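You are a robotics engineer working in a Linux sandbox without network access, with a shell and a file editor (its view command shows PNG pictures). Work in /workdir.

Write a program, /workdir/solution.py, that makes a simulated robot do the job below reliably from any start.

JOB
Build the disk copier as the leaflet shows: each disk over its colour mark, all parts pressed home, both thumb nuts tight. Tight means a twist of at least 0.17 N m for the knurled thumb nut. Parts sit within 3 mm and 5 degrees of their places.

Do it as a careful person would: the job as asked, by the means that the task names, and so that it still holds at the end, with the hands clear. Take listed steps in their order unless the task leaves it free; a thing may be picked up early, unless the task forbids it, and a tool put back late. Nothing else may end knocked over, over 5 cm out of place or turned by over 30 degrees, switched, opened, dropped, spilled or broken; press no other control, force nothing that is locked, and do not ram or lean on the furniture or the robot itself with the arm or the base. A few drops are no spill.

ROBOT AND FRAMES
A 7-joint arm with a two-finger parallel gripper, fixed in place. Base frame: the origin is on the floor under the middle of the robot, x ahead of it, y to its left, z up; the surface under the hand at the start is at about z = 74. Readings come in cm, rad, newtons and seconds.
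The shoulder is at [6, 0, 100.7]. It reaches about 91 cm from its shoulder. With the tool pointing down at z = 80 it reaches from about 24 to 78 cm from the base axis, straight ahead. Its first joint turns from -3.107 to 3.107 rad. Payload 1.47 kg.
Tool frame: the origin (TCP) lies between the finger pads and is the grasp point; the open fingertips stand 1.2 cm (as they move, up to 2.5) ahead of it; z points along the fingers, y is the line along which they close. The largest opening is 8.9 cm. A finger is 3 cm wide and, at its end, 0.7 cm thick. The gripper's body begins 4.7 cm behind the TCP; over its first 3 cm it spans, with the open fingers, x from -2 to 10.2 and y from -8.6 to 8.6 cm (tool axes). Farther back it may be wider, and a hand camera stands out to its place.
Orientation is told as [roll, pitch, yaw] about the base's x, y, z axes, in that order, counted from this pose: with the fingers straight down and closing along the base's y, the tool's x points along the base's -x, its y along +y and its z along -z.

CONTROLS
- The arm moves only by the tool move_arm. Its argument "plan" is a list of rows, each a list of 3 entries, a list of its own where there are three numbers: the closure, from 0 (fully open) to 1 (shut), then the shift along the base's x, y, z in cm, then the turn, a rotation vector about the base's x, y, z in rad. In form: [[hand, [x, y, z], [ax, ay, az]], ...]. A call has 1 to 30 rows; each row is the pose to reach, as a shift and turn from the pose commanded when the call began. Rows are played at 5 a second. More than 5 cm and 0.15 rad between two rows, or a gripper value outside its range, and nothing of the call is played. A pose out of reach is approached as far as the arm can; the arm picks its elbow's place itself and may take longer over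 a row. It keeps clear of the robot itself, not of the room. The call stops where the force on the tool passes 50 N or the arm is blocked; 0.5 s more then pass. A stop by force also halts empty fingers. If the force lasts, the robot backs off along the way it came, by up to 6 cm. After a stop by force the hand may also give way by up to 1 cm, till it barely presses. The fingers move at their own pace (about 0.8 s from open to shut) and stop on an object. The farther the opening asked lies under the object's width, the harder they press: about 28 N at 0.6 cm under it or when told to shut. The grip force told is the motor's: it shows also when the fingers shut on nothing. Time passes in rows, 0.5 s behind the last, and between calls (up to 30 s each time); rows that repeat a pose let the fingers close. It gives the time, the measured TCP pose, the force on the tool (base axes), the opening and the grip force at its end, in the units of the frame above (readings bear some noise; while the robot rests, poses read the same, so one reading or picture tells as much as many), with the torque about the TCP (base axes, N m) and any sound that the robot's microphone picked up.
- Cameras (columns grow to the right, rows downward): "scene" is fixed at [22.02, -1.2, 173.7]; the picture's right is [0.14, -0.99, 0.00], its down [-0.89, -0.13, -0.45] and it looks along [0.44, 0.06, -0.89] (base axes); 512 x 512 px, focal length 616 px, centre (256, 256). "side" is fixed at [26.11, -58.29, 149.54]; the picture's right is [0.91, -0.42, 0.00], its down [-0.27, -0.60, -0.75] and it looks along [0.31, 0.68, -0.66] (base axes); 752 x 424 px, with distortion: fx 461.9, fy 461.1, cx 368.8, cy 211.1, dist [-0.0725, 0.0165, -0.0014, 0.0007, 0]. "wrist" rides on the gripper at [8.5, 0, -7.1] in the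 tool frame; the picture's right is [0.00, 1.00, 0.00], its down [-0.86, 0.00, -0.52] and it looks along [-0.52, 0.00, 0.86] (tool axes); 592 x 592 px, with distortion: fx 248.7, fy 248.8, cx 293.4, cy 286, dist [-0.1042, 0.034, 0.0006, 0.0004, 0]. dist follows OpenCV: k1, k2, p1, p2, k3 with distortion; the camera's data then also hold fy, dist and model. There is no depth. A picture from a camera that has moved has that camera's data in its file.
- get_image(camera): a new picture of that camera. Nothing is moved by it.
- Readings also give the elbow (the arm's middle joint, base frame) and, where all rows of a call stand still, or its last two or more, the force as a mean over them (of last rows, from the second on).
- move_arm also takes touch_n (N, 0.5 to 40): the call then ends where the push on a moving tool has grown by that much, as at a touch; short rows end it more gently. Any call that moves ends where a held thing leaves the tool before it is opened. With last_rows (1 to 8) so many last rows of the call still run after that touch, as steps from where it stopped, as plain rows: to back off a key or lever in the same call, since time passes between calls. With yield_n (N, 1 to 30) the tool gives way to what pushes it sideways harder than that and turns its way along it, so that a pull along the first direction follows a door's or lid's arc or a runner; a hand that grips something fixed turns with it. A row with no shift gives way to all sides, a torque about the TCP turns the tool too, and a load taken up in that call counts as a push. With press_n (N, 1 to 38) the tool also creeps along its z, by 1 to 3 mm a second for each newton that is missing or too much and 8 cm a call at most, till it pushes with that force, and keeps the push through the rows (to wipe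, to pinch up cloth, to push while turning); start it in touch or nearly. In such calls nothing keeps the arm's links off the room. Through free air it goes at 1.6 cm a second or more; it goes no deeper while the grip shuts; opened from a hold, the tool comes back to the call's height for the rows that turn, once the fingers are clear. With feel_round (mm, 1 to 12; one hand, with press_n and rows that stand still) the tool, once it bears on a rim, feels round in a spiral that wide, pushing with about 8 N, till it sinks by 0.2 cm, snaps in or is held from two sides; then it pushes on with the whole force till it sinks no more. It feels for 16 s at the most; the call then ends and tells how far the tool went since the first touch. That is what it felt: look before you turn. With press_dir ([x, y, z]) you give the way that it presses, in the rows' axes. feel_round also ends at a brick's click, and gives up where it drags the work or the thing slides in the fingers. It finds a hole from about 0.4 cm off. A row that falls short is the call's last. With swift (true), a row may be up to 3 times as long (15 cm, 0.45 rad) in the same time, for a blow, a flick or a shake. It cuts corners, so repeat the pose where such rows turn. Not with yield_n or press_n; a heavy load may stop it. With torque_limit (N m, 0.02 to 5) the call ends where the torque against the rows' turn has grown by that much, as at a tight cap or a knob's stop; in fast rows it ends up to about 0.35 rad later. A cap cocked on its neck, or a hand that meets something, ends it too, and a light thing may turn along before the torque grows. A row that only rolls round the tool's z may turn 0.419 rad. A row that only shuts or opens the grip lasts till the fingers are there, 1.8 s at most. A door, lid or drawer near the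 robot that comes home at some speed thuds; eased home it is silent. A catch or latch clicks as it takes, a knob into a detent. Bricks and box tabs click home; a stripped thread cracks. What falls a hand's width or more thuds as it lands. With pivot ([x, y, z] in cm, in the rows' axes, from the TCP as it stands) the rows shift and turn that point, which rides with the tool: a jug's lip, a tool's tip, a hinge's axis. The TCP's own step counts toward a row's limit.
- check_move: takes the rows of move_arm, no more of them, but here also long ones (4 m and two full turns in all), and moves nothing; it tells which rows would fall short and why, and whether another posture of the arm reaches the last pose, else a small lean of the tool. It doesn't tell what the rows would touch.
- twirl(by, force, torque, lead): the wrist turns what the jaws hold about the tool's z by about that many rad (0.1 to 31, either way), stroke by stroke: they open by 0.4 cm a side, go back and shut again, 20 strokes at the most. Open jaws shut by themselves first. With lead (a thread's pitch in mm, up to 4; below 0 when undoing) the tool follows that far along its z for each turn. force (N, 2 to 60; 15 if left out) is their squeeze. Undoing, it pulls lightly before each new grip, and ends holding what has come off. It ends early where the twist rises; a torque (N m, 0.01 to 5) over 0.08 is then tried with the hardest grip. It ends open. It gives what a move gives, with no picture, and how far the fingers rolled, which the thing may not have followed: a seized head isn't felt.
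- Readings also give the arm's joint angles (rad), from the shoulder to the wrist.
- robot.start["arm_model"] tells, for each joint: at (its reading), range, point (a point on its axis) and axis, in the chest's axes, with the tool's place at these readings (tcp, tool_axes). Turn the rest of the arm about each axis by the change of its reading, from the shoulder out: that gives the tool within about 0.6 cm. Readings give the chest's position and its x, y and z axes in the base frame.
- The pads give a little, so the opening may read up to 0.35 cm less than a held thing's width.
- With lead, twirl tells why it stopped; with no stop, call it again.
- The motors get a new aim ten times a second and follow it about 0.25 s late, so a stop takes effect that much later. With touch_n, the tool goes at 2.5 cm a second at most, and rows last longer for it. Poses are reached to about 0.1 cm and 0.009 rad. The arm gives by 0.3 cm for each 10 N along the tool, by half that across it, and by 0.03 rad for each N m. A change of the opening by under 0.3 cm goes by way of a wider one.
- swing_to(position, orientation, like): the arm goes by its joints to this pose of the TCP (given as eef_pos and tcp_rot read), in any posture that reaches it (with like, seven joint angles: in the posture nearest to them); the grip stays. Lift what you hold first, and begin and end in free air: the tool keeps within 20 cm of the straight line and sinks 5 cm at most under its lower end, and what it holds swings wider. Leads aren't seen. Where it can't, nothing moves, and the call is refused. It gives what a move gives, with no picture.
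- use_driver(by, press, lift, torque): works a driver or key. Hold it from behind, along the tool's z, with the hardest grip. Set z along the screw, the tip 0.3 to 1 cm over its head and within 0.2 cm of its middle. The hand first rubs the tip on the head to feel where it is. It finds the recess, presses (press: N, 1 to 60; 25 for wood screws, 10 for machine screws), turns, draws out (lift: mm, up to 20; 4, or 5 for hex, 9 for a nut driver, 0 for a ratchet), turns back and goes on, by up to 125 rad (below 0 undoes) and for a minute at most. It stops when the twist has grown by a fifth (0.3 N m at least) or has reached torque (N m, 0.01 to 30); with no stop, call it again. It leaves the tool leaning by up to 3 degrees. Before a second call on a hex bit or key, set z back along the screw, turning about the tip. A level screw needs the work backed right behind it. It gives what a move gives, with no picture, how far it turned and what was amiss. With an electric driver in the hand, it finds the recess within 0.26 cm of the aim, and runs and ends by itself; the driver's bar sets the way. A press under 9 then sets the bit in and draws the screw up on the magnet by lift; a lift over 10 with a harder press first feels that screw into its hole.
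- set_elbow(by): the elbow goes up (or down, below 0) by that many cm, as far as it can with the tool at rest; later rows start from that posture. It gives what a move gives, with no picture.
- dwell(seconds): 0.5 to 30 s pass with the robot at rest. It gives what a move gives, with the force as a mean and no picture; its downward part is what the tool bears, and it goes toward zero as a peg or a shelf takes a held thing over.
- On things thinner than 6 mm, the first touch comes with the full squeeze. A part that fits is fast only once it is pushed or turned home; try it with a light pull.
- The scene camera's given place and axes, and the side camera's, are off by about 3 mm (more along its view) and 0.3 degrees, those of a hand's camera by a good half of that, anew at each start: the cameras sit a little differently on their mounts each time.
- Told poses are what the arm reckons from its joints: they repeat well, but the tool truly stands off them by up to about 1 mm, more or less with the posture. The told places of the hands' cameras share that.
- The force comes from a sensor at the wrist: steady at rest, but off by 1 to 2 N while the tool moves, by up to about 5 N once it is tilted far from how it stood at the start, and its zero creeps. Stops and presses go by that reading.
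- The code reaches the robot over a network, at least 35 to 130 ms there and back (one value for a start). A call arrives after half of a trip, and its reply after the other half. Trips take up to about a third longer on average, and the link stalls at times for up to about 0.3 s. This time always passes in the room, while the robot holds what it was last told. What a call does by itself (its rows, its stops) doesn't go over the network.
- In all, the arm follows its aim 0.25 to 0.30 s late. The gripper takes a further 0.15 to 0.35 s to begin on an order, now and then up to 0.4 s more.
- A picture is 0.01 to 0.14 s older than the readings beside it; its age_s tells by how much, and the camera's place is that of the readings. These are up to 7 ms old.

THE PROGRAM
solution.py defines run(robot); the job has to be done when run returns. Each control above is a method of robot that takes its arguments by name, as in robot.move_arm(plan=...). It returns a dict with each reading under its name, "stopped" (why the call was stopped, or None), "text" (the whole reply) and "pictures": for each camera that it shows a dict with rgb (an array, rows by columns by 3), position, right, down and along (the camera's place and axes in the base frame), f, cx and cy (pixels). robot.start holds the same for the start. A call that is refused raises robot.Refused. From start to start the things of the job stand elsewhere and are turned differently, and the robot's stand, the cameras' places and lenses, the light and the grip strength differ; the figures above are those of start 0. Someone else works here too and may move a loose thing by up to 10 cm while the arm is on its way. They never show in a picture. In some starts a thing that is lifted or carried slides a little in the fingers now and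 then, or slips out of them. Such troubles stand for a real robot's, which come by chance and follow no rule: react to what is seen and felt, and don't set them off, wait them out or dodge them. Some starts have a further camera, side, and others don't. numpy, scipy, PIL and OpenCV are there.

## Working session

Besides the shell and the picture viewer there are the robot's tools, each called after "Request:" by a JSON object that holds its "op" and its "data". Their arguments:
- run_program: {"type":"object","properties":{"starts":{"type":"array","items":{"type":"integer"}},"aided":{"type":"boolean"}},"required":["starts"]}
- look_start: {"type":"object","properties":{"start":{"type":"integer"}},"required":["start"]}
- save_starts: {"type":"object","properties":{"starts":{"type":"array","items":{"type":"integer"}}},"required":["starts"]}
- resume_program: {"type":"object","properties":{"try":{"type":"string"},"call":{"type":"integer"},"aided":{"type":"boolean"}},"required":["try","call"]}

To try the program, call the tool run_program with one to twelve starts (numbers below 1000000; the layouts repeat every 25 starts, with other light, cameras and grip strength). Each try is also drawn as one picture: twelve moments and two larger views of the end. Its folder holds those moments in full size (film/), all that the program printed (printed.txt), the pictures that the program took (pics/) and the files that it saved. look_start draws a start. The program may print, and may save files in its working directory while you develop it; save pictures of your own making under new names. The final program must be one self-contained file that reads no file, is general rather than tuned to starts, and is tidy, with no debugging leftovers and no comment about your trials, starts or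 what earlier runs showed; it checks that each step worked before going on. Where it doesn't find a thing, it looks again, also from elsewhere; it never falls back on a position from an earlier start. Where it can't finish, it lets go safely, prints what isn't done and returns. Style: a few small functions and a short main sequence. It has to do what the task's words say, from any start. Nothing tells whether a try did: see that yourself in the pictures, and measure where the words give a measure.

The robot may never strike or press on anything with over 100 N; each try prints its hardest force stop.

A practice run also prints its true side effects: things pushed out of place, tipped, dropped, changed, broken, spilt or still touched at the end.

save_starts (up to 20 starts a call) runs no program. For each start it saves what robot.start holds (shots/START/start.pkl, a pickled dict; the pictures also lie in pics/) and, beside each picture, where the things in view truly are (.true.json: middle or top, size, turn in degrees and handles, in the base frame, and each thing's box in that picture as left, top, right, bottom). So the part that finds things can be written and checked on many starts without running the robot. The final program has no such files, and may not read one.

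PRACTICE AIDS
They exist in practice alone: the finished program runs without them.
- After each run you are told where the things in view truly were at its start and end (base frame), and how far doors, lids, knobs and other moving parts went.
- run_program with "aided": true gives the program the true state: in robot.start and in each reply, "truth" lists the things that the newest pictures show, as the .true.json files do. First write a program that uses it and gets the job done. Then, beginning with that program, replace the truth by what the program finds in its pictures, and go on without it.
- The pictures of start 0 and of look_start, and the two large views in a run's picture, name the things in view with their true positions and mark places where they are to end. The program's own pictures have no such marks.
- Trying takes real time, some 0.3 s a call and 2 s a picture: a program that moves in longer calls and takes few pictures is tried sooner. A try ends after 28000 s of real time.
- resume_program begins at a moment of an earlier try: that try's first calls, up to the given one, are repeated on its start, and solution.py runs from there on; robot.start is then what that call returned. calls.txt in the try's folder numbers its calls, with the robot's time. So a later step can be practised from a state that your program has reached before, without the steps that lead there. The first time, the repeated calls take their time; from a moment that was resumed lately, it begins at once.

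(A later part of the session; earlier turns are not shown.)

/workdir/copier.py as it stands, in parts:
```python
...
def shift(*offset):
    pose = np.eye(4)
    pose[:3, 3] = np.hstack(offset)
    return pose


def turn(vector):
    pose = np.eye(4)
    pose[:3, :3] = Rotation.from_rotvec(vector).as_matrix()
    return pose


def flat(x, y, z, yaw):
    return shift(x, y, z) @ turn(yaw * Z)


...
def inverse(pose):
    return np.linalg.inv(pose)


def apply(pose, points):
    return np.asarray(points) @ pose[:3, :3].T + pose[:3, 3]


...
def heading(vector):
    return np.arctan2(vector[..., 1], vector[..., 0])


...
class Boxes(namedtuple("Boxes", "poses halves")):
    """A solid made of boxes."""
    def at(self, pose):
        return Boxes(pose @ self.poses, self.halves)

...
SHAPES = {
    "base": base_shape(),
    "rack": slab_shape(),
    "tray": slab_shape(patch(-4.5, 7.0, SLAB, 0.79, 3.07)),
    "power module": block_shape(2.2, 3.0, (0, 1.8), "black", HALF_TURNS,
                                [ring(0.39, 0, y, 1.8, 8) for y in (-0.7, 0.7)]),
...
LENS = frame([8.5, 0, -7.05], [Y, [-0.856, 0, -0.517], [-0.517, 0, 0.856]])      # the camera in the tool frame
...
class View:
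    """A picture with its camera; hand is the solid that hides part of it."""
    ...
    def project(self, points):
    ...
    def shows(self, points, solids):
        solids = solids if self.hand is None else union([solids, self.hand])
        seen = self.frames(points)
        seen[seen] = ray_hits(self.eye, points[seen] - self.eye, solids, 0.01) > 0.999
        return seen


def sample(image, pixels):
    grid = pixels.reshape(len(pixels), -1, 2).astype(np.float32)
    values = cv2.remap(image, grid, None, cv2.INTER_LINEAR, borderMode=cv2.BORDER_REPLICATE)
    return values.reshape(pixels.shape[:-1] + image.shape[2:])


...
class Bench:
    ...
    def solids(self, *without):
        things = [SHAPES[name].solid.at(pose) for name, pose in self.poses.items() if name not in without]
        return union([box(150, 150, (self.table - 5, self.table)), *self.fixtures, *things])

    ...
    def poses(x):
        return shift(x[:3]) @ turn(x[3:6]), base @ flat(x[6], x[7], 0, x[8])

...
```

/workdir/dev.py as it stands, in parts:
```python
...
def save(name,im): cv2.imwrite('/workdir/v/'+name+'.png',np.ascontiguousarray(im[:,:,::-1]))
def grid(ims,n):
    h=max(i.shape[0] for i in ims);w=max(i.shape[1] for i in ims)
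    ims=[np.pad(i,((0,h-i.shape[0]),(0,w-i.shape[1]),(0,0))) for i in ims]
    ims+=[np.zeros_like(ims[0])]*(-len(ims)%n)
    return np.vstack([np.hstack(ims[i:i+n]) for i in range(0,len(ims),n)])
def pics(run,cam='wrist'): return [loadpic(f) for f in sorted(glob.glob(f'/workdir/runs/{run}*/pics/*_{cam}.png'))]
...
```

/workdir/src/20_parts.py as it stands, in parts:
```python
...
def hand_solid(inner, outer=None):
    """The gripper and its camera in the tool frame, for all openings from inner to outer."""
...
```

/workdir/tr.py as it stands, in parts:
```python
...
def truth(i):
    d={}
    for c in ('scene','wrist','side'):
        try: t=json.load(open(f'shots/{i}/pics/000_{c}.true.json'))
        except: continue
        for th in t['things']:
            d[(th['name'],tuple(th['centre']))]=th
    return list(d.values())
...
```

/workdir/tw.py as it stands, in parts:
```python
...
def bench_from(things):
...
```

```bash
cd /workdir && cat src/60_job.py; cat dx.py dv.py tw.py tr.py dev.py ov.py build.sh lg.sh
```

```text
# ---------------------------------------------------------------- the job

NUDGES = [(r * np.cos(a), r * np.sin(a)) for r, a in zip(0.1 * np.sqrt(np.arange(14)), 2.4 * np.arange(14))]


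def viewpoint(target, distance, yaw, lean=0.0):
    """The tool's pose from which the hand's camera has a point in the middle of its picture."""
    return shift(target) @ turn(yaw * Z) @ DOWN @ turn(lean * Y) @ shift(-apply(LENS, distance * Z))


def solve_mount(views, fits, base):
    """The camera's offset and the one pose of the base that agree best with its poses in the views."""
    points = np.array(list(itertools.product((-11, -4, 4, 11), (-4.5, 4.5), (0, 3))) + [(-12, 0, 13), (12, 0, 13)])
    seen = [view.project(apply(pose, points)) for view, pose in zip(views, fits)]

    def poses(x):
        return shift(x[:3]) @ turn(x[3:6]), base @ flat(x[6], x[7], 0, x[8])

    def errors(x):
        mount, pose = poses(x)
        misses = [view.correct(mount).project(apply(pose, points)) - pixels for view, pixels in zip(views, seen)]
        return np.r_[np.ravel(misses), x[:3] / (0.2, 0.2, 0.5), x[3:6] / 0.004]

    return poses(optimize.least_squares(errors, np.zeros(9), loss="soft_l1", f_scale=0.5).x)


def must(stopped):
    if stopped:
        raise Trouble(f"the arm was stopped: {stopped}")


class Job:
    def __init__(self, robot):
        self.arm = Arm(robot)
        self.linkage = self.arm.linkage
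        self.bench = None
        self.held, self.grasp = None, None      # the part in the hand, and its pose in the tool frame

    def carried(self):
        hand = hand_solid(self.arm.opening)
        return union([hand, SHAPES[self.held].solid.at(self.grasp)]) if self.held else hand

    def travel(self, pose):
        must(self.arm.follow(plan_way(self.linkage, self.arm.aim, pose, self.carried(), self.bench.solids(self.held))))
        self.arm.settle()

    def overhead(self, pose):
        """The tool's pose raised till all that it carries is higher than the posts."""
        lowest = span(self.carried().at(pose))[0]
        return raised(self.linkage, pose, pose[2, 3] + self.bench.table + STUD_TOP + 1.5 - lowest)

    def reachable(self, poses, margin=0.1):
        poses = np.array(poses)
        hand = hand_solid(self.arm.opening)
        room = gap(poses[:, None] @ hand.poses, hand.halves, self.bench.solids(self.held), 2)
        return poses[(self.linkage.solve(poses)[1] > margin) & (room > 1.9)]

    def refit(self, name, views, doubt, searches=(1.0, 0.3)):
        if self.held:
            self.bench.poses[self.held] = self.arm.pose @ self.grasp
        return fit(SHAPES[name], self.bench.poses[name], views, self.bench.solids(name), doubt, searches=searches)

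    def confirm(self, name, views, doubt):
        """Corrects a thing's pose from the views; it is trouble if they do not show it there."""
        match = self.refit(name, views, doubt)
        if match.share < 0.35:
            raise Trouble(f"the {name} is not where it was")
        self.bench.correct(name, match.pose)

    def calibrate(self):
        """Finds how the hand's camera sits on its mount, from views of the base all round."""
        base, views, fits = self.bench.poses["base"], [], []
        middle, outward = apply(base, 3 * Z), heading(base[:3, 3] - self.linkage.points[0])
        for yaw, distance, lean in ((0.6, 30, 0), (1.8, 27, -0.35), (3.1, 29, 0), (4.3, 36, 0), (5.5, 27, -0.35)):
            for pose in self.reachable([viewpoint(middle, distance, outward + yaw, lean)]):
                self.travel(pose)
                view = self.arm.look()
                match = self.refit("base", [view], loose(0.5, 0.03, 0.3, 0.01))
                if match.share > 0.4:
                    views.append(view)
                    fits.append(match.pose)
        if len(views) < 3:
            raise Trouble("the base does not show clearly")
        self.arm.mount, self.bench.poses["base"] = solve_mount(views, fits, base)

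    def sight(self, name, views, slack):
        """Corrects a part's pose from the views, by way of the rack or tray if it stands in one."""
        holder = self.bench.holders.get(name)
        if holder:
            self.confirm(holder, views, loose(slack, 0.05 * slack, 0.001))
            self.confirm(name, views, loose(0.05, 0.002, 0.01, 0.005))
        else:
            self.confirm(name, views, loose(slack, 0.15 * slack))

    def pick(self, name, plan):
        """Looks at a part from above and from close by, and lifts it with the planned grasp."""
        arm, poses = self.arm, self.bench.poses
        self.travel(self.overhead(poses[name] @ plan.tool))
        arm.open(plan.width + REACH_IN)
        far = arm.look()
        self.sight(name, [far], 0.3)
        grip = poses[name] @ plan.tool
        self.travel(shift(0, 0, span(SHAPES[name].solid.at(poses[name]))[1] + 1 - apply(grip, 2.6 * Z)[2]) @ grip)
        self.sight(name, [far, arm.look()], 0.15)
        must(arm.move(poses[name] @ plan.tool, 1.0, touch_n=6))
        arm.open(0)
        if abs(arm.opening - plan.width) > 0.4:
            raise Trouble(f"the fingers missed the {name}")
        error = inverse(poses[name] @ plan.tool) @ arm.pose
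        tool = plan.tool @ shift(error[:3, 3] * (1, 0, 1)) @ turn(rotation_between(np.eye(4), error) * Y)
        self.held, self.grasp, self.width = name, inverse(tool), arm.opening
        self.bench.holders[name] = None
        must(arm.rise(2.5, 0.8))

    def check_grasp(self, view):
        """Finds where the part is in the fingers, in case it has slid or swung."""
        shape, tool = SHAPES[self.held], self.arm.pose
        side, closing, along = tool[:3, :3].T
        ways = np.array([[*0.04 * closing, 0, 0, 0], [*0.04 * side, 0, 0, 0], [0, 0, 0.04, *0.005 * along],
                         [0, 0, 0.6, 0, 0, 0], [*0.3 * side, 0, 0, 0], [0, 0, 0, *0.1 * closing]])
        still, slid, swung = (fit(shape, tool @ self.grasp, [view], self.bench.solids(self.held), ways[:count],
                                  apply(tool, 1.5 * Z)) for count in (3, 4, 6))
        if swung.share > max(1.35 * still.share, 1.35 * slid.share, 0.5):
            self.grasp = inverse(tool) @ swung.pose
        elif slid.share > 1.12 * still.share:
            self.slide((slid.pose - tool @ self.grasp)[2, 3])
        return still, slid, swung

    def slide(self, rise):
        self.grasp = inverse(self.arm.pose) @ shift(0, 0, rise) @ self.arm.pose @ self.grasp

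    def aim_at(self, holder, doubt):
        """Looks at the held part and at what it is to go into, unless it hides that."""
        view = self.arm.look()
        self.check_grasp(view)
        if self.held != "top bar":
            self.confirm(holder, [view], loose(doubt, 0.05 * doubt, 0.001))

    def lower(self, holder, place, depth, snaps, beyond=0.6):
        """Carries the held part to a place in a holder's frame, and lets it down a slot of that depth."""
        arm, poses, heard = self.arm, self.bench.poses, self.arm.snaps

        def tool(height, nudge=(0, 0)):
            return poses[holder] @ shift(nudge, height) @ place @ inverse(self.grasp)

        def height():
            return (arm.pose @ self.grasp - poses[holder] @ place)[2, 3]

        def touch(nudge):
            arm.move(tool(depth + 1.5, nudge), touch_n=6)
            return arm.move(tool(depth - 0.7, nudge), 0.25, touch_n=4)

        def goes_in(nudge, slack):
            if not touch(nudge) and height() > 1:
                arm.rise(0.7 - height(), 0.4, touch_n=8)
            if height() < 0.9 and arm.snaps == heard:
                arm.rise(-height() - beyond, 0.15, touch_n=12 if snaps else 5)
            if arm.snaps > heard or height() < slack:
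                return True
            must(arm.rise(depth + 1.5 - height(), 1.5))
            return False

        self.travel(self.overhead(tool(depth)))
        self.aim_at(holder, 0.3)
        self.travel(tool(depth + 1.5))
        self.aim_at(holder, 0.1)
        if goes_in((0, 0), 0.2):
            return
        if depth > 1 and touch((0, 0.7 * np.sign(place[1, 3] + 0.1))):
            self.slide(depth - height())
            must(arm.rise(1.5))
        for nudge in NUDGES:
            if depth < 1:
                self.aim_at(holder, 0.1)
            if goes_in(nudge, np.clip(depth - 0.7, 0.2, 0.9)):
                return
        raise Trouble(f"the {self.held} does not go in")

    def release(self, pose, holder=None):
        name, self.held = self.held, None
        self.arm.open(self.arm.opening + LET_GO)
        self.bench.put(name, pose, holder)
        must(self.arm.rise(span(SHAPES[name].solid.at(pose))[1] + 2 - apply(self.arm.aim, 2.6 * Z)[2], 1.5))

    def press(self, name):
        """Presses on a part's top with the shut fingertips; tells how far above its seat it stays."""
        arm, corners = self.arm, SHAPES[name].solid.corners()
        top = apply(self.bench.poses[name], corners[corners[:, 2] > corners[:, 2].max() - 0.01].mean(0))
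        tools = np.array([self.bench.seat(name) @ turn(k * PI / 4 * Z) @ DOWN @ turn(lean * axis)
                          for k in range(8) for axis in (X, Y) for lean in np.arange(-4, 5) * 0.12])
        tips = box(1.5, 0.7, (fingertip(0), fingertip(0))).corners() @ tools[:, :3, :3].swapaxes(1, 2)
        lowest = tips[..., 2:] < tips[..., 2:].min(1, keepdims=True) + 0.01
        tools[:, :3, 3] = top - (tips * lowest).sum(1) / lowest.sum(1)
        costs = tightness(self.linkage, tools, hand_solid(0), 3, self.bench.solids(name)) + lean_cost(tools)
        if costs.min() == np.inf:
            raise Trouble(f"the fingers cannot press the {name}")
        tool = tools[np.argmin(costs + 0.1 * np.linalg.norm(rotation_between(arm.aim, tools), axis=1))]
        arm.open(0)
        self.travel(shift(0, 0, 2.5) @ tool)
        arm.rise(-3, 0.3, touch_n=4)
        arm.rise(-2.5, 0.15, touch_n=20)
        left = arm.pose[2, 3] - tool[2, 3]
        must(arm.move(shift(0, 0, 2.5) @ tool))
        return left

    def plan_fitting(self, name):
        """The plan that takes a part straight to its seat, its place there, and how early it is left."""
        seat, shape = SEATS[name], SHAPES[name]
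        choices = [(flat(*seat[:4]) @ alike, early) for alike in shape.alike for early in ((0, 1.3) if "disk" in name else (0,))]
        goals = np.array([self.bench.poses["base"] @ shift(0, 0, early) @ place for place, early in choices])
        grasps = turning_grasps() if name in NUTS else grasps_of(name)
        plan = plan_carry(self.linkage, self.bench, name, grasps, goals, [1.5 * early for _, early in choices],
                          seat.mouth - seat.z + 2)
        return plan, *choices[plan.goal or 0]

    def insert(self, name, plan, place, early):
        seat, heard = SEATS[name], self.arm.snaps
        self.pick(name, plan)
        self.lower("base", shift(0, 0, early) @ place, seat.mouth - seat.z - early, seat.snaps and not early, 0 if early else 0.6)
        self.release(self.bench.poses["base"] @ place, "base")
        if seat.snaps and self.arm.snaps == heard:
            self.press(name)

    def set_aside(self, name):
        """Stands a part on a free spot, upright if that can be done and else on its side."""
        shape, shoulder = SHAPES[name], self.linkage.points[0]
        spots = free_spots(self.bench, name, shoulder)
        sides = [turn(k * PI / 2 * axis) for k in (-1, 1) for axis in (X, Y)]
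        for attitudes in ([np.eye(4)], sides):
            goals = np.array([resting(shape, spot, turn(k * PI / 4 * Z) @ attitude)
                              for spot in spots for k in range(8) for attitude in attitudes])
            facing_away = (goals[:, :2, 2] * unit((goals[:, :3, 3] - shoulder)[:, :2])).sum(1)
            plan = plan_carry(self.linkage, self.bench, name, grasps_of(name), goals, 3 + 3 * facing_away, 3)
            if plan.cost < np.inf:
                self.pick(name, plan)
                return self.set_down(goals[plan.goal])
        raise Trouble(f"the fingers cannot get at the {name}")

    def set_down(self, pose):
        name, arm = self.held, self.arm
        self.travel(shift(0, 0, 1.5) @ pose @ inverse(self.grasp))
        self.check_grasp(arm.look())
        arm.move(shift(0, 0, -0.7) @ pose @ inverse(self.grasp), 0.25, touch_n=3)
        self.release(pose)
        self.sight(name, [arm.look()], 0.4)
"""dev: logging Job"""
import sys; sys.path.insert(0,'/workdir')
from tw import *
from dv import Log
from ov import show
import pickle,traceback,time,os
from tr import truth
KEY={'power module':'black power module','heat sink':'gold heat sink','fan':'square case fan','boot stick':'purple boot stick','dust filter':'white dust filter','base':'disk copier base','top bar':'top bar'}
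def key(n): return KEY.get(n) or ('copier memory module' if 'memory' in n else 'ribbed guide wall' if 'wall' in n else n+' caddy')
class J(Job):
    def __init__(s,R): Job.__init__(s,R); s.R=R; s.say=R.say
    def true(s,n,pose):
        c=apply(pose,middle_of(SHAPES[n])); l=[t for t in s.R.truth or [] if t['name']==key(n)]
        if not l: return ()
        t=min(l,key=lambda t:np.linalg.norm(t['centre']-c)); return 'T',(t['centre']-c).round(2).tolist(),'yaw',round(float(np.degrees(wrap(2*(np.radians(t['yaw'])-heading(pose[:3,0])))/2)),1),'tilt',t['tilt']
    def refit(s,n,v,d,*a,**k):
        m=Job.refit(s,n,v,d,*a,**k); s.say('refit',n,show(inverse(s.bench.poses[n])@m.pose),round(m.share,2),m.count,*s.true(n,m.pose)); return m
    def check_grasp(s,v):
        g=s.grasp; m=Job.check_grasp(s,v); s.say('inhand',show(inverse(g)@s.grasp) if g is not s.grasp else 'same',[round(x.share,2) for x in m or ()],'TAKEN' if g is not s.grasp else '',*s.true(s.held,s.arm.pose@s.grasp))
    def lower(s,h,p,*a,**k):
        Job.lower(s,h,p,*a,**k); s.say('lowered',show(inverse(s.bench.poses[h]@p)@s.arm.pose@s.grasp))
    def slide(s,r): s.say('slide',round(r,2)); Job.slide(s,r)
    def press(s,n):
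        r=Job.press(s,n); s.say('pressed',r); return r
    def dump(s,f='state.pkl'): pickle.dump((s.bench,s.arm.mount,s.arm.aim,s.arm.closure,s.held,s.grasp),open(f,'wb'))
    def load(s,f): s.bench,s.arm.mount,s.arm.aim,s.arm.closure,s.held,s.grasp=pickle.load(open(f,'rb')); s.arm.sure=False
def runner(main):
    def run(robot):
        R=Log(robot)
        try: main(R,R.say)
        except Exception: R.say(traceback.format_exc())
    return run
"""dev: logging robot proxy"""
import sys,time,numpy as np
STD=('time_s','eef_pos','tcp_rot','contact_force','ft_torque','opening','grasp_force','joint angles','elbow','chest position','chest axes','mean force')
class Log:
    def __init__(s,robot):
        s.r=robot; s.start=robot.start; s.Refused=robot.Refused; s.n=0; s.f=open('log.txt','w'); s.truth=robot.start.get('truth')
    def hook(s,t): pass
    def say(s,*a): print(*a,file=s.f,flush=True)
    def __getattr__(s,name):
        def call(**kw):
            r=getattr(s.r,name)(**kw); s.n+=1
            if r.get('truth'): s.truth=r['truth']; s.hook(s.truth)
            if name=='get_image': s.say(f'  #{s.n} pic',kw['camera']); return r
            extra=[l for l in r['text'].split('\n') if l.strip() and l.split(':')[0] not in STD and not l.startswith('joints allow')]
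            k={a:b for a,b in kw.items() if a not in('plan','position','orientation','like')}
            if 'plan' in kw: k['n']=len(kw['plan']); k['d']=np.round(kw['plan'][-1][1],2).tolist()
            s.say(f'  #{s.n}',name,k,'t',r.get('time_s'),r.get('eef_pos'),'F',r.get('contact_force'),'M',r.get('ft_torque'),'o',r.get('opening'),r.get('grasp_force'),*[e[:260].replace('the force on the tool changed by as much as was asked; the commanded pose now lies on','touch')[:(28 if 'changed by as much' in e and 'touch_n' in kw else 400)] for e in extra])
            return r
        return call
"""bench from truth"""
from copier import *
D=np.radians
def bench_from(things):
    b=Bench(74.0); P=b.poses; by={}
    for t in things: by.setdefault(t['name'],[]).append(t)
    def up(t): return flat(*t['centre'][:2],t['foot_top_z'][0],D(t['yaw']))
    P['base']=up(by['disk copier base'][0]); P['top bar']=up(by['top bar'][0])
    w=[up(t) for t in by['ribbed guide wall']]; w.sort(key=lambda T:-(T[:3,1]@T[:3,3]))
    P['rack']=w[0]@shift(0,0.2,0)@inverse(SLOTS['back wall'][1])
    m=[up(t) for t in by['copier memory module']]; m.sort(key=lambda T:(T[:3,0]@T[:3,3]))
    P['tray']=m[0]@inverse(SLOTS['inner memory'][1])
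    for n,(h,s) in SLOTS.items(): b.put(n,P[h]@s,h)
    for c,s in zip('orange white green red blue yellow'.split(),DISK_SLOTS): b.put(c+' disk',P['rack']@s,'rack')
    for n,k in (('fan','square case fan'),('heat sink','gold heat sink'),('power module','black power module')):
        if k not in by: continue
        t=by[k][0]; P[n]=up(t)
        if t['tilt']>20:
            h=t['foot_top_z'][1]-t['foot_top_z'][0]
            P[n]=flat(*t['centre'],D(t['yaw']))@turn(PI/2*(X if abs(h-3)<.15 else Y))@shift(-middle_of(SHAPES[n]))
    bar=P['top bar']; yaw=heading(P['rack'][:3,0])
    b.fixtures=[box((x-.6,x+.6),3,(-1.2,0)).at(bar) for x in (-7.75,7.75)]
    b.fixtures.append(box(80,(0,1),(0,30)).at(flat(*bar[:2,3],74,yaw)@shift(0,8.5,0)@turn(-.51*X)))
    return b
import json,glob,sys,pickle
def truth(i):
    d={}
    for c in ('scene','wrist','side'):
        try: t=json.load(open(f'shots/{i}/pics/000_{c}.true.json'))
        except: continue
        for th in t['things']:
            d[(th['name'],tuple(th['centre']))]=th
    return list(d.values())
if __name__=='__main__':
    names={}
    for i in range(25):
        for th in truth(i):
            names.setdefault(th['name'],[]).append((i,th))
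    for n,l in names.items():
        print(n, l[0][1]['size'], set(k for _,t in l for k in t))
        if len(sys.argv)>1 and any(a in n for a in sys.argv[1:]):
            for i,t in l: print('  ',i,t['centre'],t['size'],t['yaw'],t['tilt'],t['foot_top_z'])
"""dev helpers: pictures, projection, triangulation"""
import numpy as np, cv2, json, glob
from scipy.spatial.transform import Rotation as Rot
from scipy.optimize import least_squares
np.set_printoptions(precision=3,suppress=True,linewidth=160)
def loadpic(path):
    d=json.load(open(path[:-4]+'.json'))
    d={k:(np.array(v,float) if isinstance(v,list) else v) for k,v in d.items()}
    d['rgb']=cv2.imread(path)[:,:,::-1].copy(); d['path']=path
    return d
def axes(p):
    u,_,vt=np.linalg.svd(np.array([p['right'],p['down'],p['along']])); return u@vt
def KD(p): return np.array([[p['f'],0,p['cx']],[0,p.get('fy',p['f']),p['cy']],[0,0,1]]),np.array(p.get('dist',np.zeros(5)),float)
def proj(p,X):
    c=(np.asarray(X,float)-p['position'])@axes(p).T
    x,y=c[...,0]/c[...,2],c[...,1]/c[...,2]; K,(k1,k2,p1,p2,k3)=KD(p); r=x*x+y*y
    g=1+r*(k1+r*(k2+r*k3))
    return np.stack([K[0,0]*(x*g+2*p1*x*y+p2*(r+2*x*x))+K[0,2],K[1,1]*(y*g+p1*(r+2*y*y)+2*p2*x*y)+K[1,2]],-1)
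def ray(p,uv):
    K,D=KD(p)
    n=cv2.undistortPointsIter(np.asarray(uv,float).reshape(-1,1,2),K,D,None,None,(3,50,1e-9)).reshape(-1,2)
    d=np.c_[n,np.ones(len(n))]@axes(p); return d/np.linalg.norm(d,axis=1)[:,None]
def onz(p,uv,z):
    d=ray(p,uv); return p['position']+d*((z-p['position'][2])/d[:,2])[:,None]
def tri(ps,uvs):
    A=np.zeros((3,3));b=np.zeros(3)
    for p,uv in zip(ps,uvs):
        d=ray(p,uv)[0];M=np.eye(3)-np.outer(d,d);A+=M;b+=M@p['position']
    return np.linalg.solve(A,b)
def rect(p,o,ex,ey,xr,yr,s):
    """plane picture; x right, y up; s px per cm"""
    xs=np.arange(xr[0],xr[1],1/s); ys=np.arange(yr[1],yr[0],-1/s)
    X=np.asarray(o,float)+xs[None,:,None]*np.asarray(ex,float)+ys[:,None,None]*np.asarray(ey,float)
    uv=proj(p,X).astype(np.float32)
    return cv2.remap(p['rgb'],uv[...,0],uv[...,1],cv2.INTER_CUBIC)
def ticks(im,xr,yr,s,step=1):
    im=np.ascontiguousarray(im)
    for x in np.arange(np.ceil(xr[0]/step)*step,xr[1],step):
        u=int(round((x-xr[0])*s)); cv2.putText(im,f'{x:g}',(u+2,12),0,0.4,(255,0,255),1)
        for y in np.arange(np.ceil(yr[0]/step)*step,yr[1],step):
            v=int(round((yr[1]-y)*s)); cv2.drawMarker(im,(u,v),(255,0,255),0,5,1)
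    for y in np.arange(np.ceil(yr[0]/step)*step,yr[1],step):
        cv2.putText(im,f'{y:g}',(2,int(round((yr[1]-y)*s))-2),0,0.4,(255,0,255),1)
    return im
def save(name,im): cv2.imwrite('/workdir/v/'+name+'.png',np.ascontiguousarray(im[:,:,::-1]))
def grid(ims,n):
    h=max(i.shape[0] for i in ims);w=max(i.shape[1] for i in ims)
    ims=[np.pad(i,((0,h-i.shape[0]),(0,w-i.shape[1]),(0,0))) for i in ims]
    ims+=[np.zeros_like(ims[0])]*(-len(ims)%n)
    return np.vstack([np.hstack(ims[i:i+n]) for i in range(0,len(ims),n)])
def pics(run,cam='wrist'): return [loadpic(f) for f in sorted(glob.glob(f'/workdir/runs/{run}*/pics/*_{cam}.png'))]
def logpics(run):
    """call number in log.txt -> picture path"""
    d=glob.glob(f'/workdir/runs/{run}*')[0]
    ns=[int(l.split()[0][1:]) for l in open(d+'/log.txt') if ' pic ' in l and l.startswith('  #')]
    fs=sorted((f for f in glob.glob(d+'/pics/*.png') if not f.split('/')[-1].startswith('000')),key=lambda f:int(f.split('/')[-1].split('_')[0]))
    return dict(zip(ns,fs))
def sheet(run,ns,n=3,crop=(120,470,120,470),k=1.7,name='a'):
    L=logpics(run); out=[]
    for i in ns:
        im=cv2.resize(loadpic(L[i])['rgb'][crop[0]:crop[1],crop[2]:crop[3]],None,fx=k,fy=k,interpolation=cv2.INTER_CUBIC)
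        cv2.putText(im,str(i),(4,18),0,.6,(255,255,0),2); out.append(im)
    save(name,grid(out,n))
from copier import *
import dev
def overlay(v,shape,pose,others=None,n=420,pad=1.25):
    p,t=edge_points(shape.edges,.25); p=apply(pose,p); s=shape.solid.at(pose)
    ok=v.shows(p,s if others is None else union([s,others]))
    u=v.project(p); w=u[v.frames(p)] if v.frames(p).any() else u; c=(w.min(0)+w.max(0))/2; r=min(300,max(np.ptp(w,axis=0).max()/2*pad,12)); k=n/2/r
    im=cv2.warpAffine(v.rgb.astype(np.uint8),np.array([[k,0,n/2-k*c[0]],[0,k,n/2-k*c[1]]]),(n,n),flags=cv2.INTER_CUBIC)
    for a in ((u[ok]-c)*k+n/2).round().astype(int): cv2.circle(im,tuple(a.tolist()),1,(255,0,60),-1)
    return im
def show(T): return np.r_[T[:3,3],np.degrees(Rotation.from_matrix(T[:3,:3]).as_euler('xyz'))].round(2).tolist()
#!/bin/sh
cd /workdir; cat src/[0-9]*.py > copier.py
#!/bin/sh
# condensed log: lg.sh run_start [from-pattern]
grep -v -e "pic wrist" -e "swing_to" -e "truth has" runs/$1*/log.txt | awk '!/move_arm \{.n.:/ || /stopped|heard/' | sed -e "s/move_arm //; s/'//g; s/press_dir: \[0, 0, -1\], //; s/; the commanded pose is now the measured one//; s/stopped in row/row/; s/the tool went since the first touch/went/; s/stops so far: [0-9]*, the hardest at [0-9]* N//; s/T   n o n e//; s/, /,/g; s/ t [0-9.]* / /" | cut -c1-330
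```

```bash
cd /workdir && cat solution.py; ls runs/018_start102/pics; cat > t20.py <<'E'
from dev import *
import sys
for s in sys.argv[1:]:
    ims=[p['rgb'] for p in pics(f'018_start{s}')[1:]]+[pics(f'018_start{s}','scene')[-1]['rgb']]
    save(f's{s}',cv2.resize(grid(ims,4),None,fx=.8,fy=.8,interpolation=cv2.INTER_AREA))
E
python t20.py 102 165 111
```

```text
import sys; sys.path.insert(0,'/workdir')
from dx import *
def main(R,say):
    j=J(R); a=j.arm; j.bench=Bench(74.); sh=j.linkage.points[0]
    v=View(R.start['pictures']['scene']); c=v.eye+v.pose[:3,2]*(74-v.eye[2])/v.pose[2,2]; h=heading(c-sh)
    a.rise(max(105-a.aim[2,3],0))
    for k in np.arange(-3,4)*.3:
        j.travel(flat(*sh[:2],105,h+k)@flat(56,0,0,PI/2)@DOWN); a.look()
    j.travel(flat(*sh[:2],105,h+1.2)@flat(40,0,0,PI/2)@DOWN); R.get_image(camera='scene')
run=runner(main)
000_scene.json
000_scene.png
000_side.json
000_side.png
000_wrist.json
000_wrist.png
005_wrist.json
005_wrist.png
007_wrist.json
007_wrist.png
011_wrist.json
011_wrist.png
013_wrist.json
013_wrist.png
017_wrist.json
017_wrist.png
019_wrist.json
019_wrist.png
023_wrist.json
023_wrist.png
026_scene.json
026_scene.png
```

View /workdir/v/s102.png

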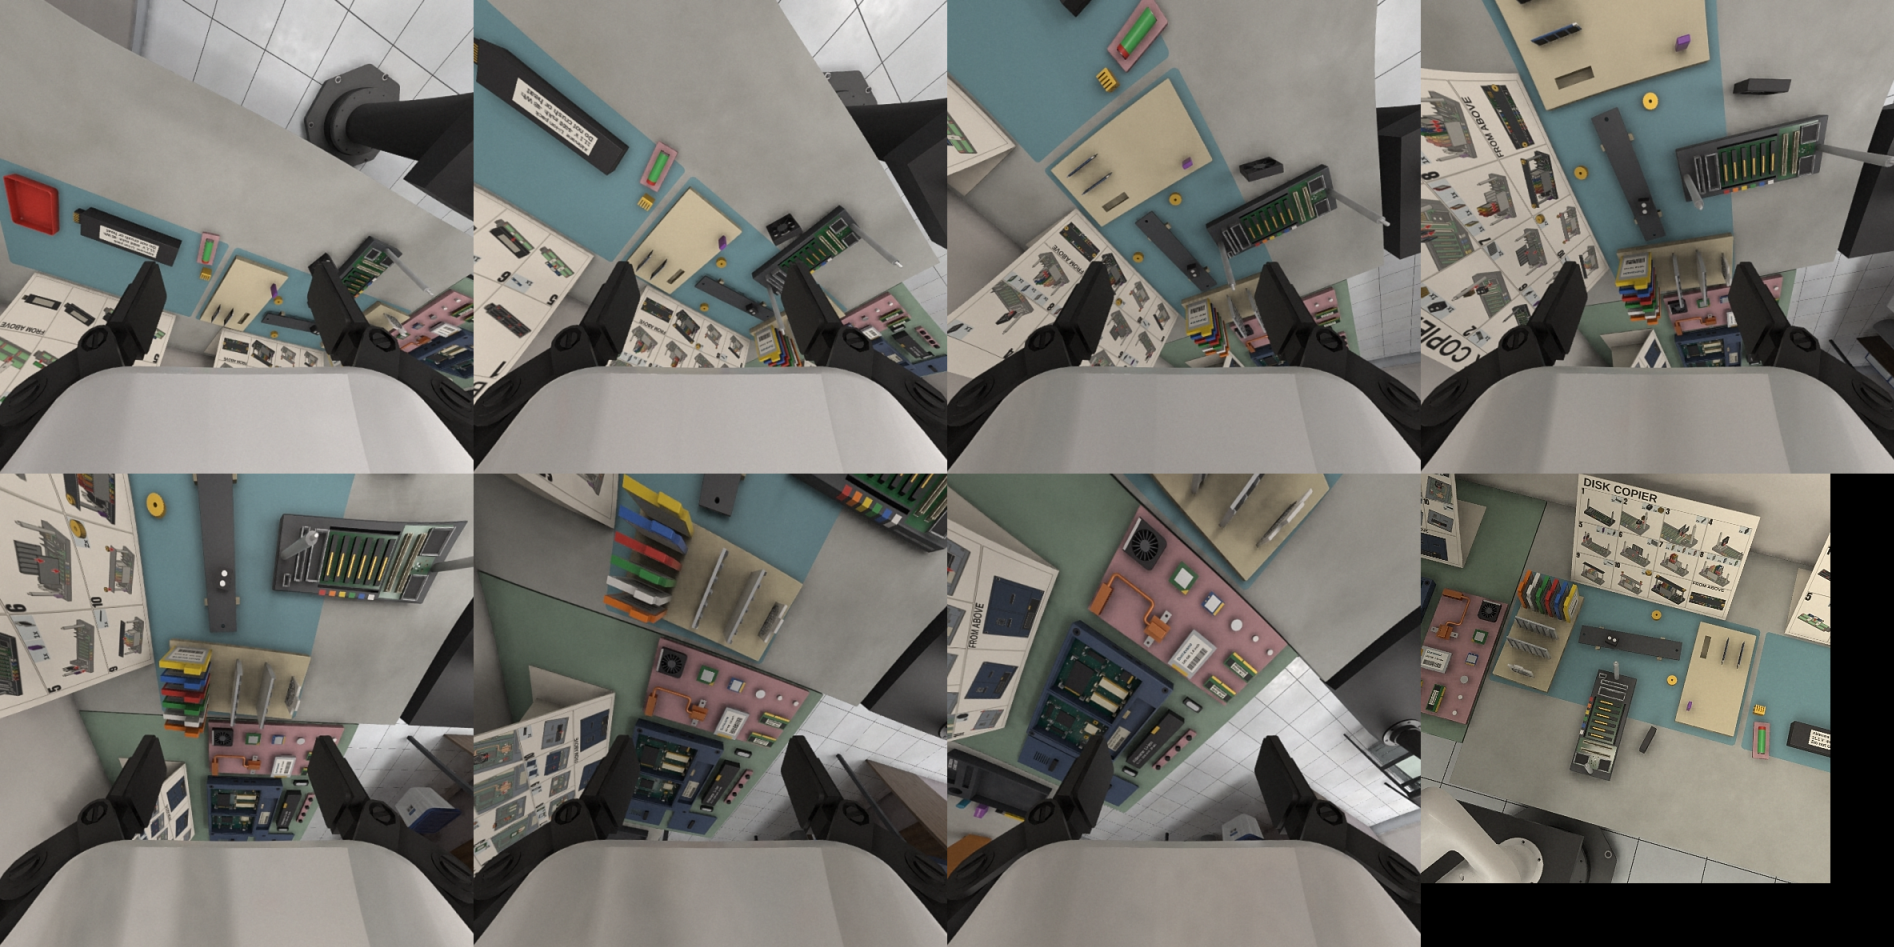

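View /workdir/v/s165.png

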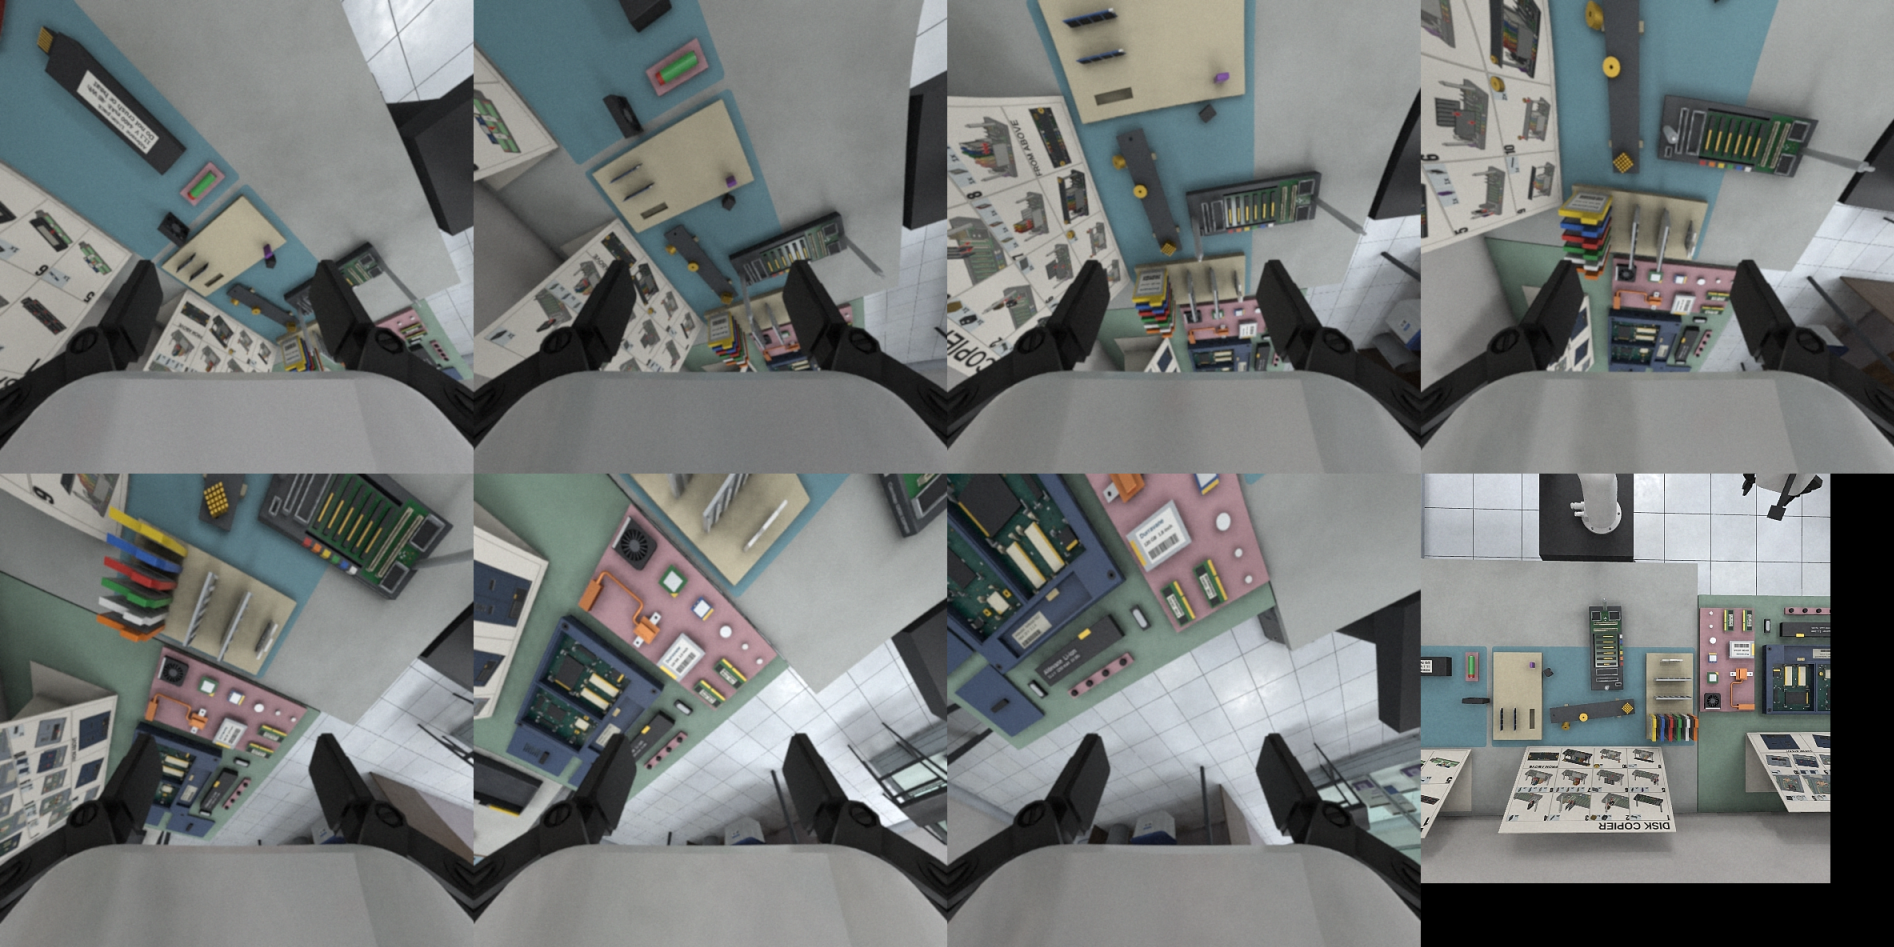

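View /workdir/v/s111.png

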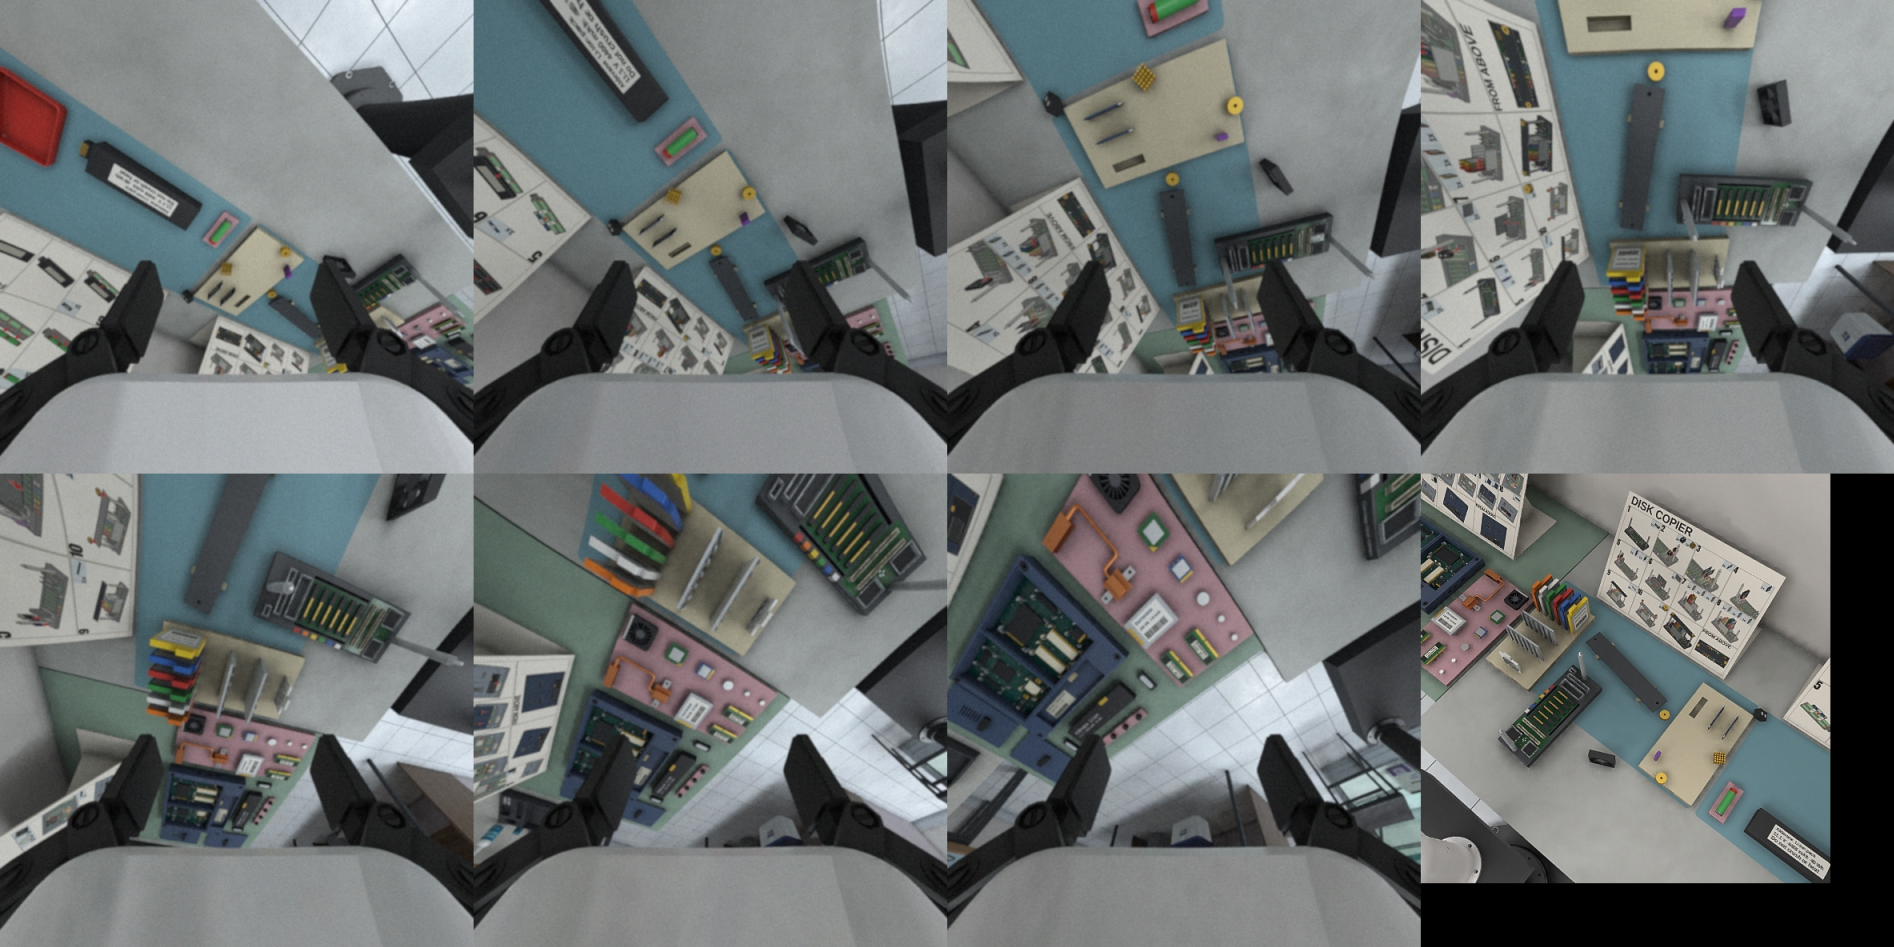

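```bash
cd /workdir && ./build.sh
cat > sv.py <<'E'
"""survey data set"""
from tw import *
from tr import truth
import dev
STARTS=[102,131,158,111,138,165,116,142,103,130,162,123]
def wview(p,opening=8.88):
    v=View(p); tool=v.told@inverse(LENS); h=hand_solid(opening)
    return View(p,Boxes(h.poses[:-2],h.halves[:-2]).at(tool))
def views(s,run='018'): return [wview(p) for p in dev.pics(f'{run}_start{s}')[1:]]
E
cat > t21.py <<'E'
from sv import *
np.set_printoptions(precision=2,suppress=True,linewidth=200)
res={}
for s in STARTS:
    V=views(s); b=bench_from(truth(s%25)); b.fixtures=b.fixtures[:2]
    body=np.array([np.median(v.rgb[530:,200:400].reshape(-1,3),0) for v in V])
    white=body.mean(0); 
    pc=np.percentile(np.concatenate([v.rgb[:450:4,::4].reshape(-1,3) for v in V])[:,1],[50,75,90,97])
    print(s,'body',white.round(),'spread',body[:,1].min(),body[:,1].max(),'pct',pc)
    sol=b.solids()
    def samp(pts):
        out=[]
        for v in V:
            ok=v.shows(pts,sol)
            if ok.any(): out.append(sample(v.rgb,v.project(pts[ok])[None])[0])
        return np.concatenate(out)/white if out else np.zeros((1,3))
    rnd=np.random.default_rng(0)
    for n,P in b.poses.items():
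        so=SHAPES[n].solid; h=so.halves[0]
        p=rnd.uniform(-1,1,(300,3))*np.maximum(h-.25,0); ax=rnd.choice(3,300,p=(1/h)/(1/h).sum()); p[np.arange(300),ax]=(h[ax]+.02)*rnd.choice([-1,1],300)
        res.setdefault(n,[]).append(samp(apply(P@so.poses[0],p)))
    F=flat(*(b.poses['rack']+b.poses['tray'])[:3,3]/2,heading((b.poses['tray']-b.poses['rack'])[:3,3]))
    res.setdefault('mat',[]).append(samp(apply(F,np.c_[rnd.uniform(-12,12,200),rnd.uniform(-8,12,200),np.zeros(200)+.01])))
    res.setdefault('table',[]).append(samp(apply(F,np.c_[rnd.uniform(10,40,200),rnd.uniform(-30,-20,200),np.zeros(200)+.01])))
    res.setdefault('leaf',[]).append(samp(apply(F@shift(0,19,0)@turn(-.51*X),np.c_[rnd.uniform(-12,12,200),np.zeros(200),rnd.uniform(5,25,200)])))
def feat(c):
    m=c.mean(1)+.05; return np.c_[(c[:,0]-c[:,1])/m,((c[:,0]+c[:,1])/2-c[:,2])/m,np.log(m-.04)]
for n,l in res.items():
    med=np.array([np.median(feat(c),0) for c in l]); al=feat(np.concatenate(l))
    print(f'{n:14}','med',np.median(med,0),'min',med.min(0),'max',med.max(0),'p15',np.percentile(al,15,axis=0),'p85',np.percentile(al,85,axis=0))
E
python t21.py
```

```text
102 body [164. 158. 153.] spread 142.0 187.0 pct [123. 152. 176. 200.]
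131 body [137. 133. 128.] spread 121.0 158.0 pct [117. 142. 163. 189.]
158 body [145. 146. 145.] spread 135.0 170.0 pct [120. 160. 182. 223.]
111 body [144. 147. 147.] spread 131.0 181.0 pct [116. 149. 173. 207.]
138 body [137. 146. 153.] spread 126.0 180.0 pct [125. 162. 181. 214.]
165 body [141. 141. 140.] spread 121.0 156.0 pct [128. 159. 183. 210.]
116 body [154. 154. 155.] spread 133.0 186.0 pct [131. 167. 194. 232.]
142 body [141. 153. 163.] spread 138.0 172.0 pct [129. 160. 179. 208.]
103 body [149. 149. 145.] spread 137.0 179.0 pct [122. 155. 176. 201.]
130 body [133. 134. 127.] spread 126.0 146.0 pct [131. 157. 175. 196.]
162 body [125. 128. 129.] spread 116.0 140.0 pct [126. 157. 178. 198.]
123 body [115. 117. 115.] spread 107.0 128.0 pct [112. 140. 156. 172.]
base           med [-0.07 -0.01 -1.02] min [-0.11 -0.03 -1.12] max [-0.05  0.   -0.8 ] p15 [-0.33 -0.08 -1.44] p85 [-0.01  0.13 -0.59]
top bar        med [-0.05 -0.08 -0.86] min [-0.05 -0.09 -0.95] max [-0.03 -0.06 -0.64] p15 [-0.1  -0.11 -0.99] p85 [-0.02 -0.06 -0.69]
rack           med [ 0.04  0.15 -0.43] min [ 0.03  0.14 -0.53] max [ 0.04  0.16 -0.1 ] p15 [ 0.02  0.11 -0.77] p85 [ 0.05  0.16 -0.04]
tray           med [0.04 0.15 0.07] min [ 0.03  0.14 -0.03] max [0.04 0.16 0.21] p15 [ 0.03  0.13 -0.19] p85 [0.05 0.16 0.18]
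back wall      med [-0.01  0.01 -0.39] min [-0.02 -0.03 -0.55] max [ 0.04  0.11 -0.25] p15 [-0.03 -0.03 -0.71] p85 [ 0.04  0.11 -0.06]
front wall     med [ 0.01  0.06 -0.42] min [-0.01  0.02 -0.67] max [ 0.02  0.08 -0.28] p15 [-0.01 -0.   -0.66] p85 [ 0.03  0.09 -0.14]
dust filter    med [ 0.01  0.04 -0.33] min [ 0.    0.02 -0.61] max [ 0.02  0.06 -0.23] p15 [-0.01  0.01 -0.79] p85 [0.03 0.1  0.02]
boot stick     med [ 0.23 -0.18 -0.48] min [ 0.2  -0.24 -0.68] max [ 0.26 -0.12 -0.31] p15 [ 0.11 -0.36 -0.88] p85 [ 0.35  0.02 -0.23]
inner memory   med [-0.    0.03 -0.8 ] min [-0.03 -0.04 -1.1 ] max [ 0.02  0.11 -0.58] p15 [-0.08 -0.16 -1.19] p85 [ 0.03  0.13 -0.33]
outer memory   med [-0.    0.04 -0.76] min [-0.03 -0.01 -0.95] max [ 0.02  0.11 -0.4 ] p15 [-0.06 -0.11 -1.04] p85 [ 0.03  0.12 -0.29]
orange disk    med [ 0.18  0.22 -0.59] min [ 0.05  0.14 -0.94] max [ 0.25  0.27 -0.28] p15 [-0.    0.02 -1.14] p85 [ 0.54  0.62 -0.26]
white disk     med [-0.01  0.03 -0.74] min [-0.02  0.01 -0.9 ] max [0.   0.12 0.06] p15 [-0.08 -0.01 -1.14] p85 [0.03 0.12 0.03]
green disk     med [-0.06  0.15 -0.9 ] min [-0.59  0.08 -1.14] max [ 0.03  0.23 -0.59] p15 [-0.49  0.04 -1.3 ] p85 [ 0.1   0.27 -0.61]
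red disk       med [ 0.23  0.14 -0.91] min [ 0.03  0.07 -1.14] max [ 0.82  0.44 -0.58] p15 [-0.02 -0.04 -1.32] p85 [ 0.82  0.45 -0.6 ]
blue disk      med [ 0.01 -0.04 -0.86] min [-0.21 -0.57 -0.98] max [ 0.04  0.11 -0.49] p15 [-0.18 -0.49 -1.18] p85 [ 0.08  0.13 -0.54]
yellow disk    med [ 0.01  0.04 -0.34] min [-0.    0.03 -0.44] max [ 0.01  0.07 -0.27] p15 [-0.01  0.01 -0.67] p85 [ 0.12  0.54 -0.13]
fan            med [-0.03 -0.04 -1.28] min [-0.04 -0.07 -1.42] max [-0.  -0.  -1.1] p15 [-0.07 -0.09 -1.81] p85 [ 0.01  0.   -0.78]
heat sink      med [ 0.2   0.62 -0.55] min [ 0.15  0.46 -0.9 ] max [ 0.24  0.65 -0.29] p15 [ 0.06  0.26 -0.96] p85 [ 0.28  0.79 -0.27]
power module   med [-0.04 -0.06 -1.14] min [-0.07 -0.1  -1.33] max [-0.    0.02 -0.76] p15 [-0.15 -0.14 -1.66] p85 [ 0.   -0.01 -0.52]
mat            med [-0.24 -0.2  -0.37] min [-0.25 -0.2  -0.5 ] max [-0.24 -0.18 -0.11] p15 [-0.26 -0.21 -0.56] p85 [-0.22 -0.18 -0.17]
table          med [-0.01 -0.    0.09] min [-0.02 -0.01 -0.05] max [-0.01  0.01  0.19] p15 [-0.02 -0.01  0.  ] p85 [-0.01  0.01  0.17]
leaf           med [0.01 0.04 0.13] min [ 0.01  0.03 -0.02] max [0.02 0.04 0.31] p15 [-0.01  0.02 -0.46] p85 [0.02 0.05 0.28]
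```

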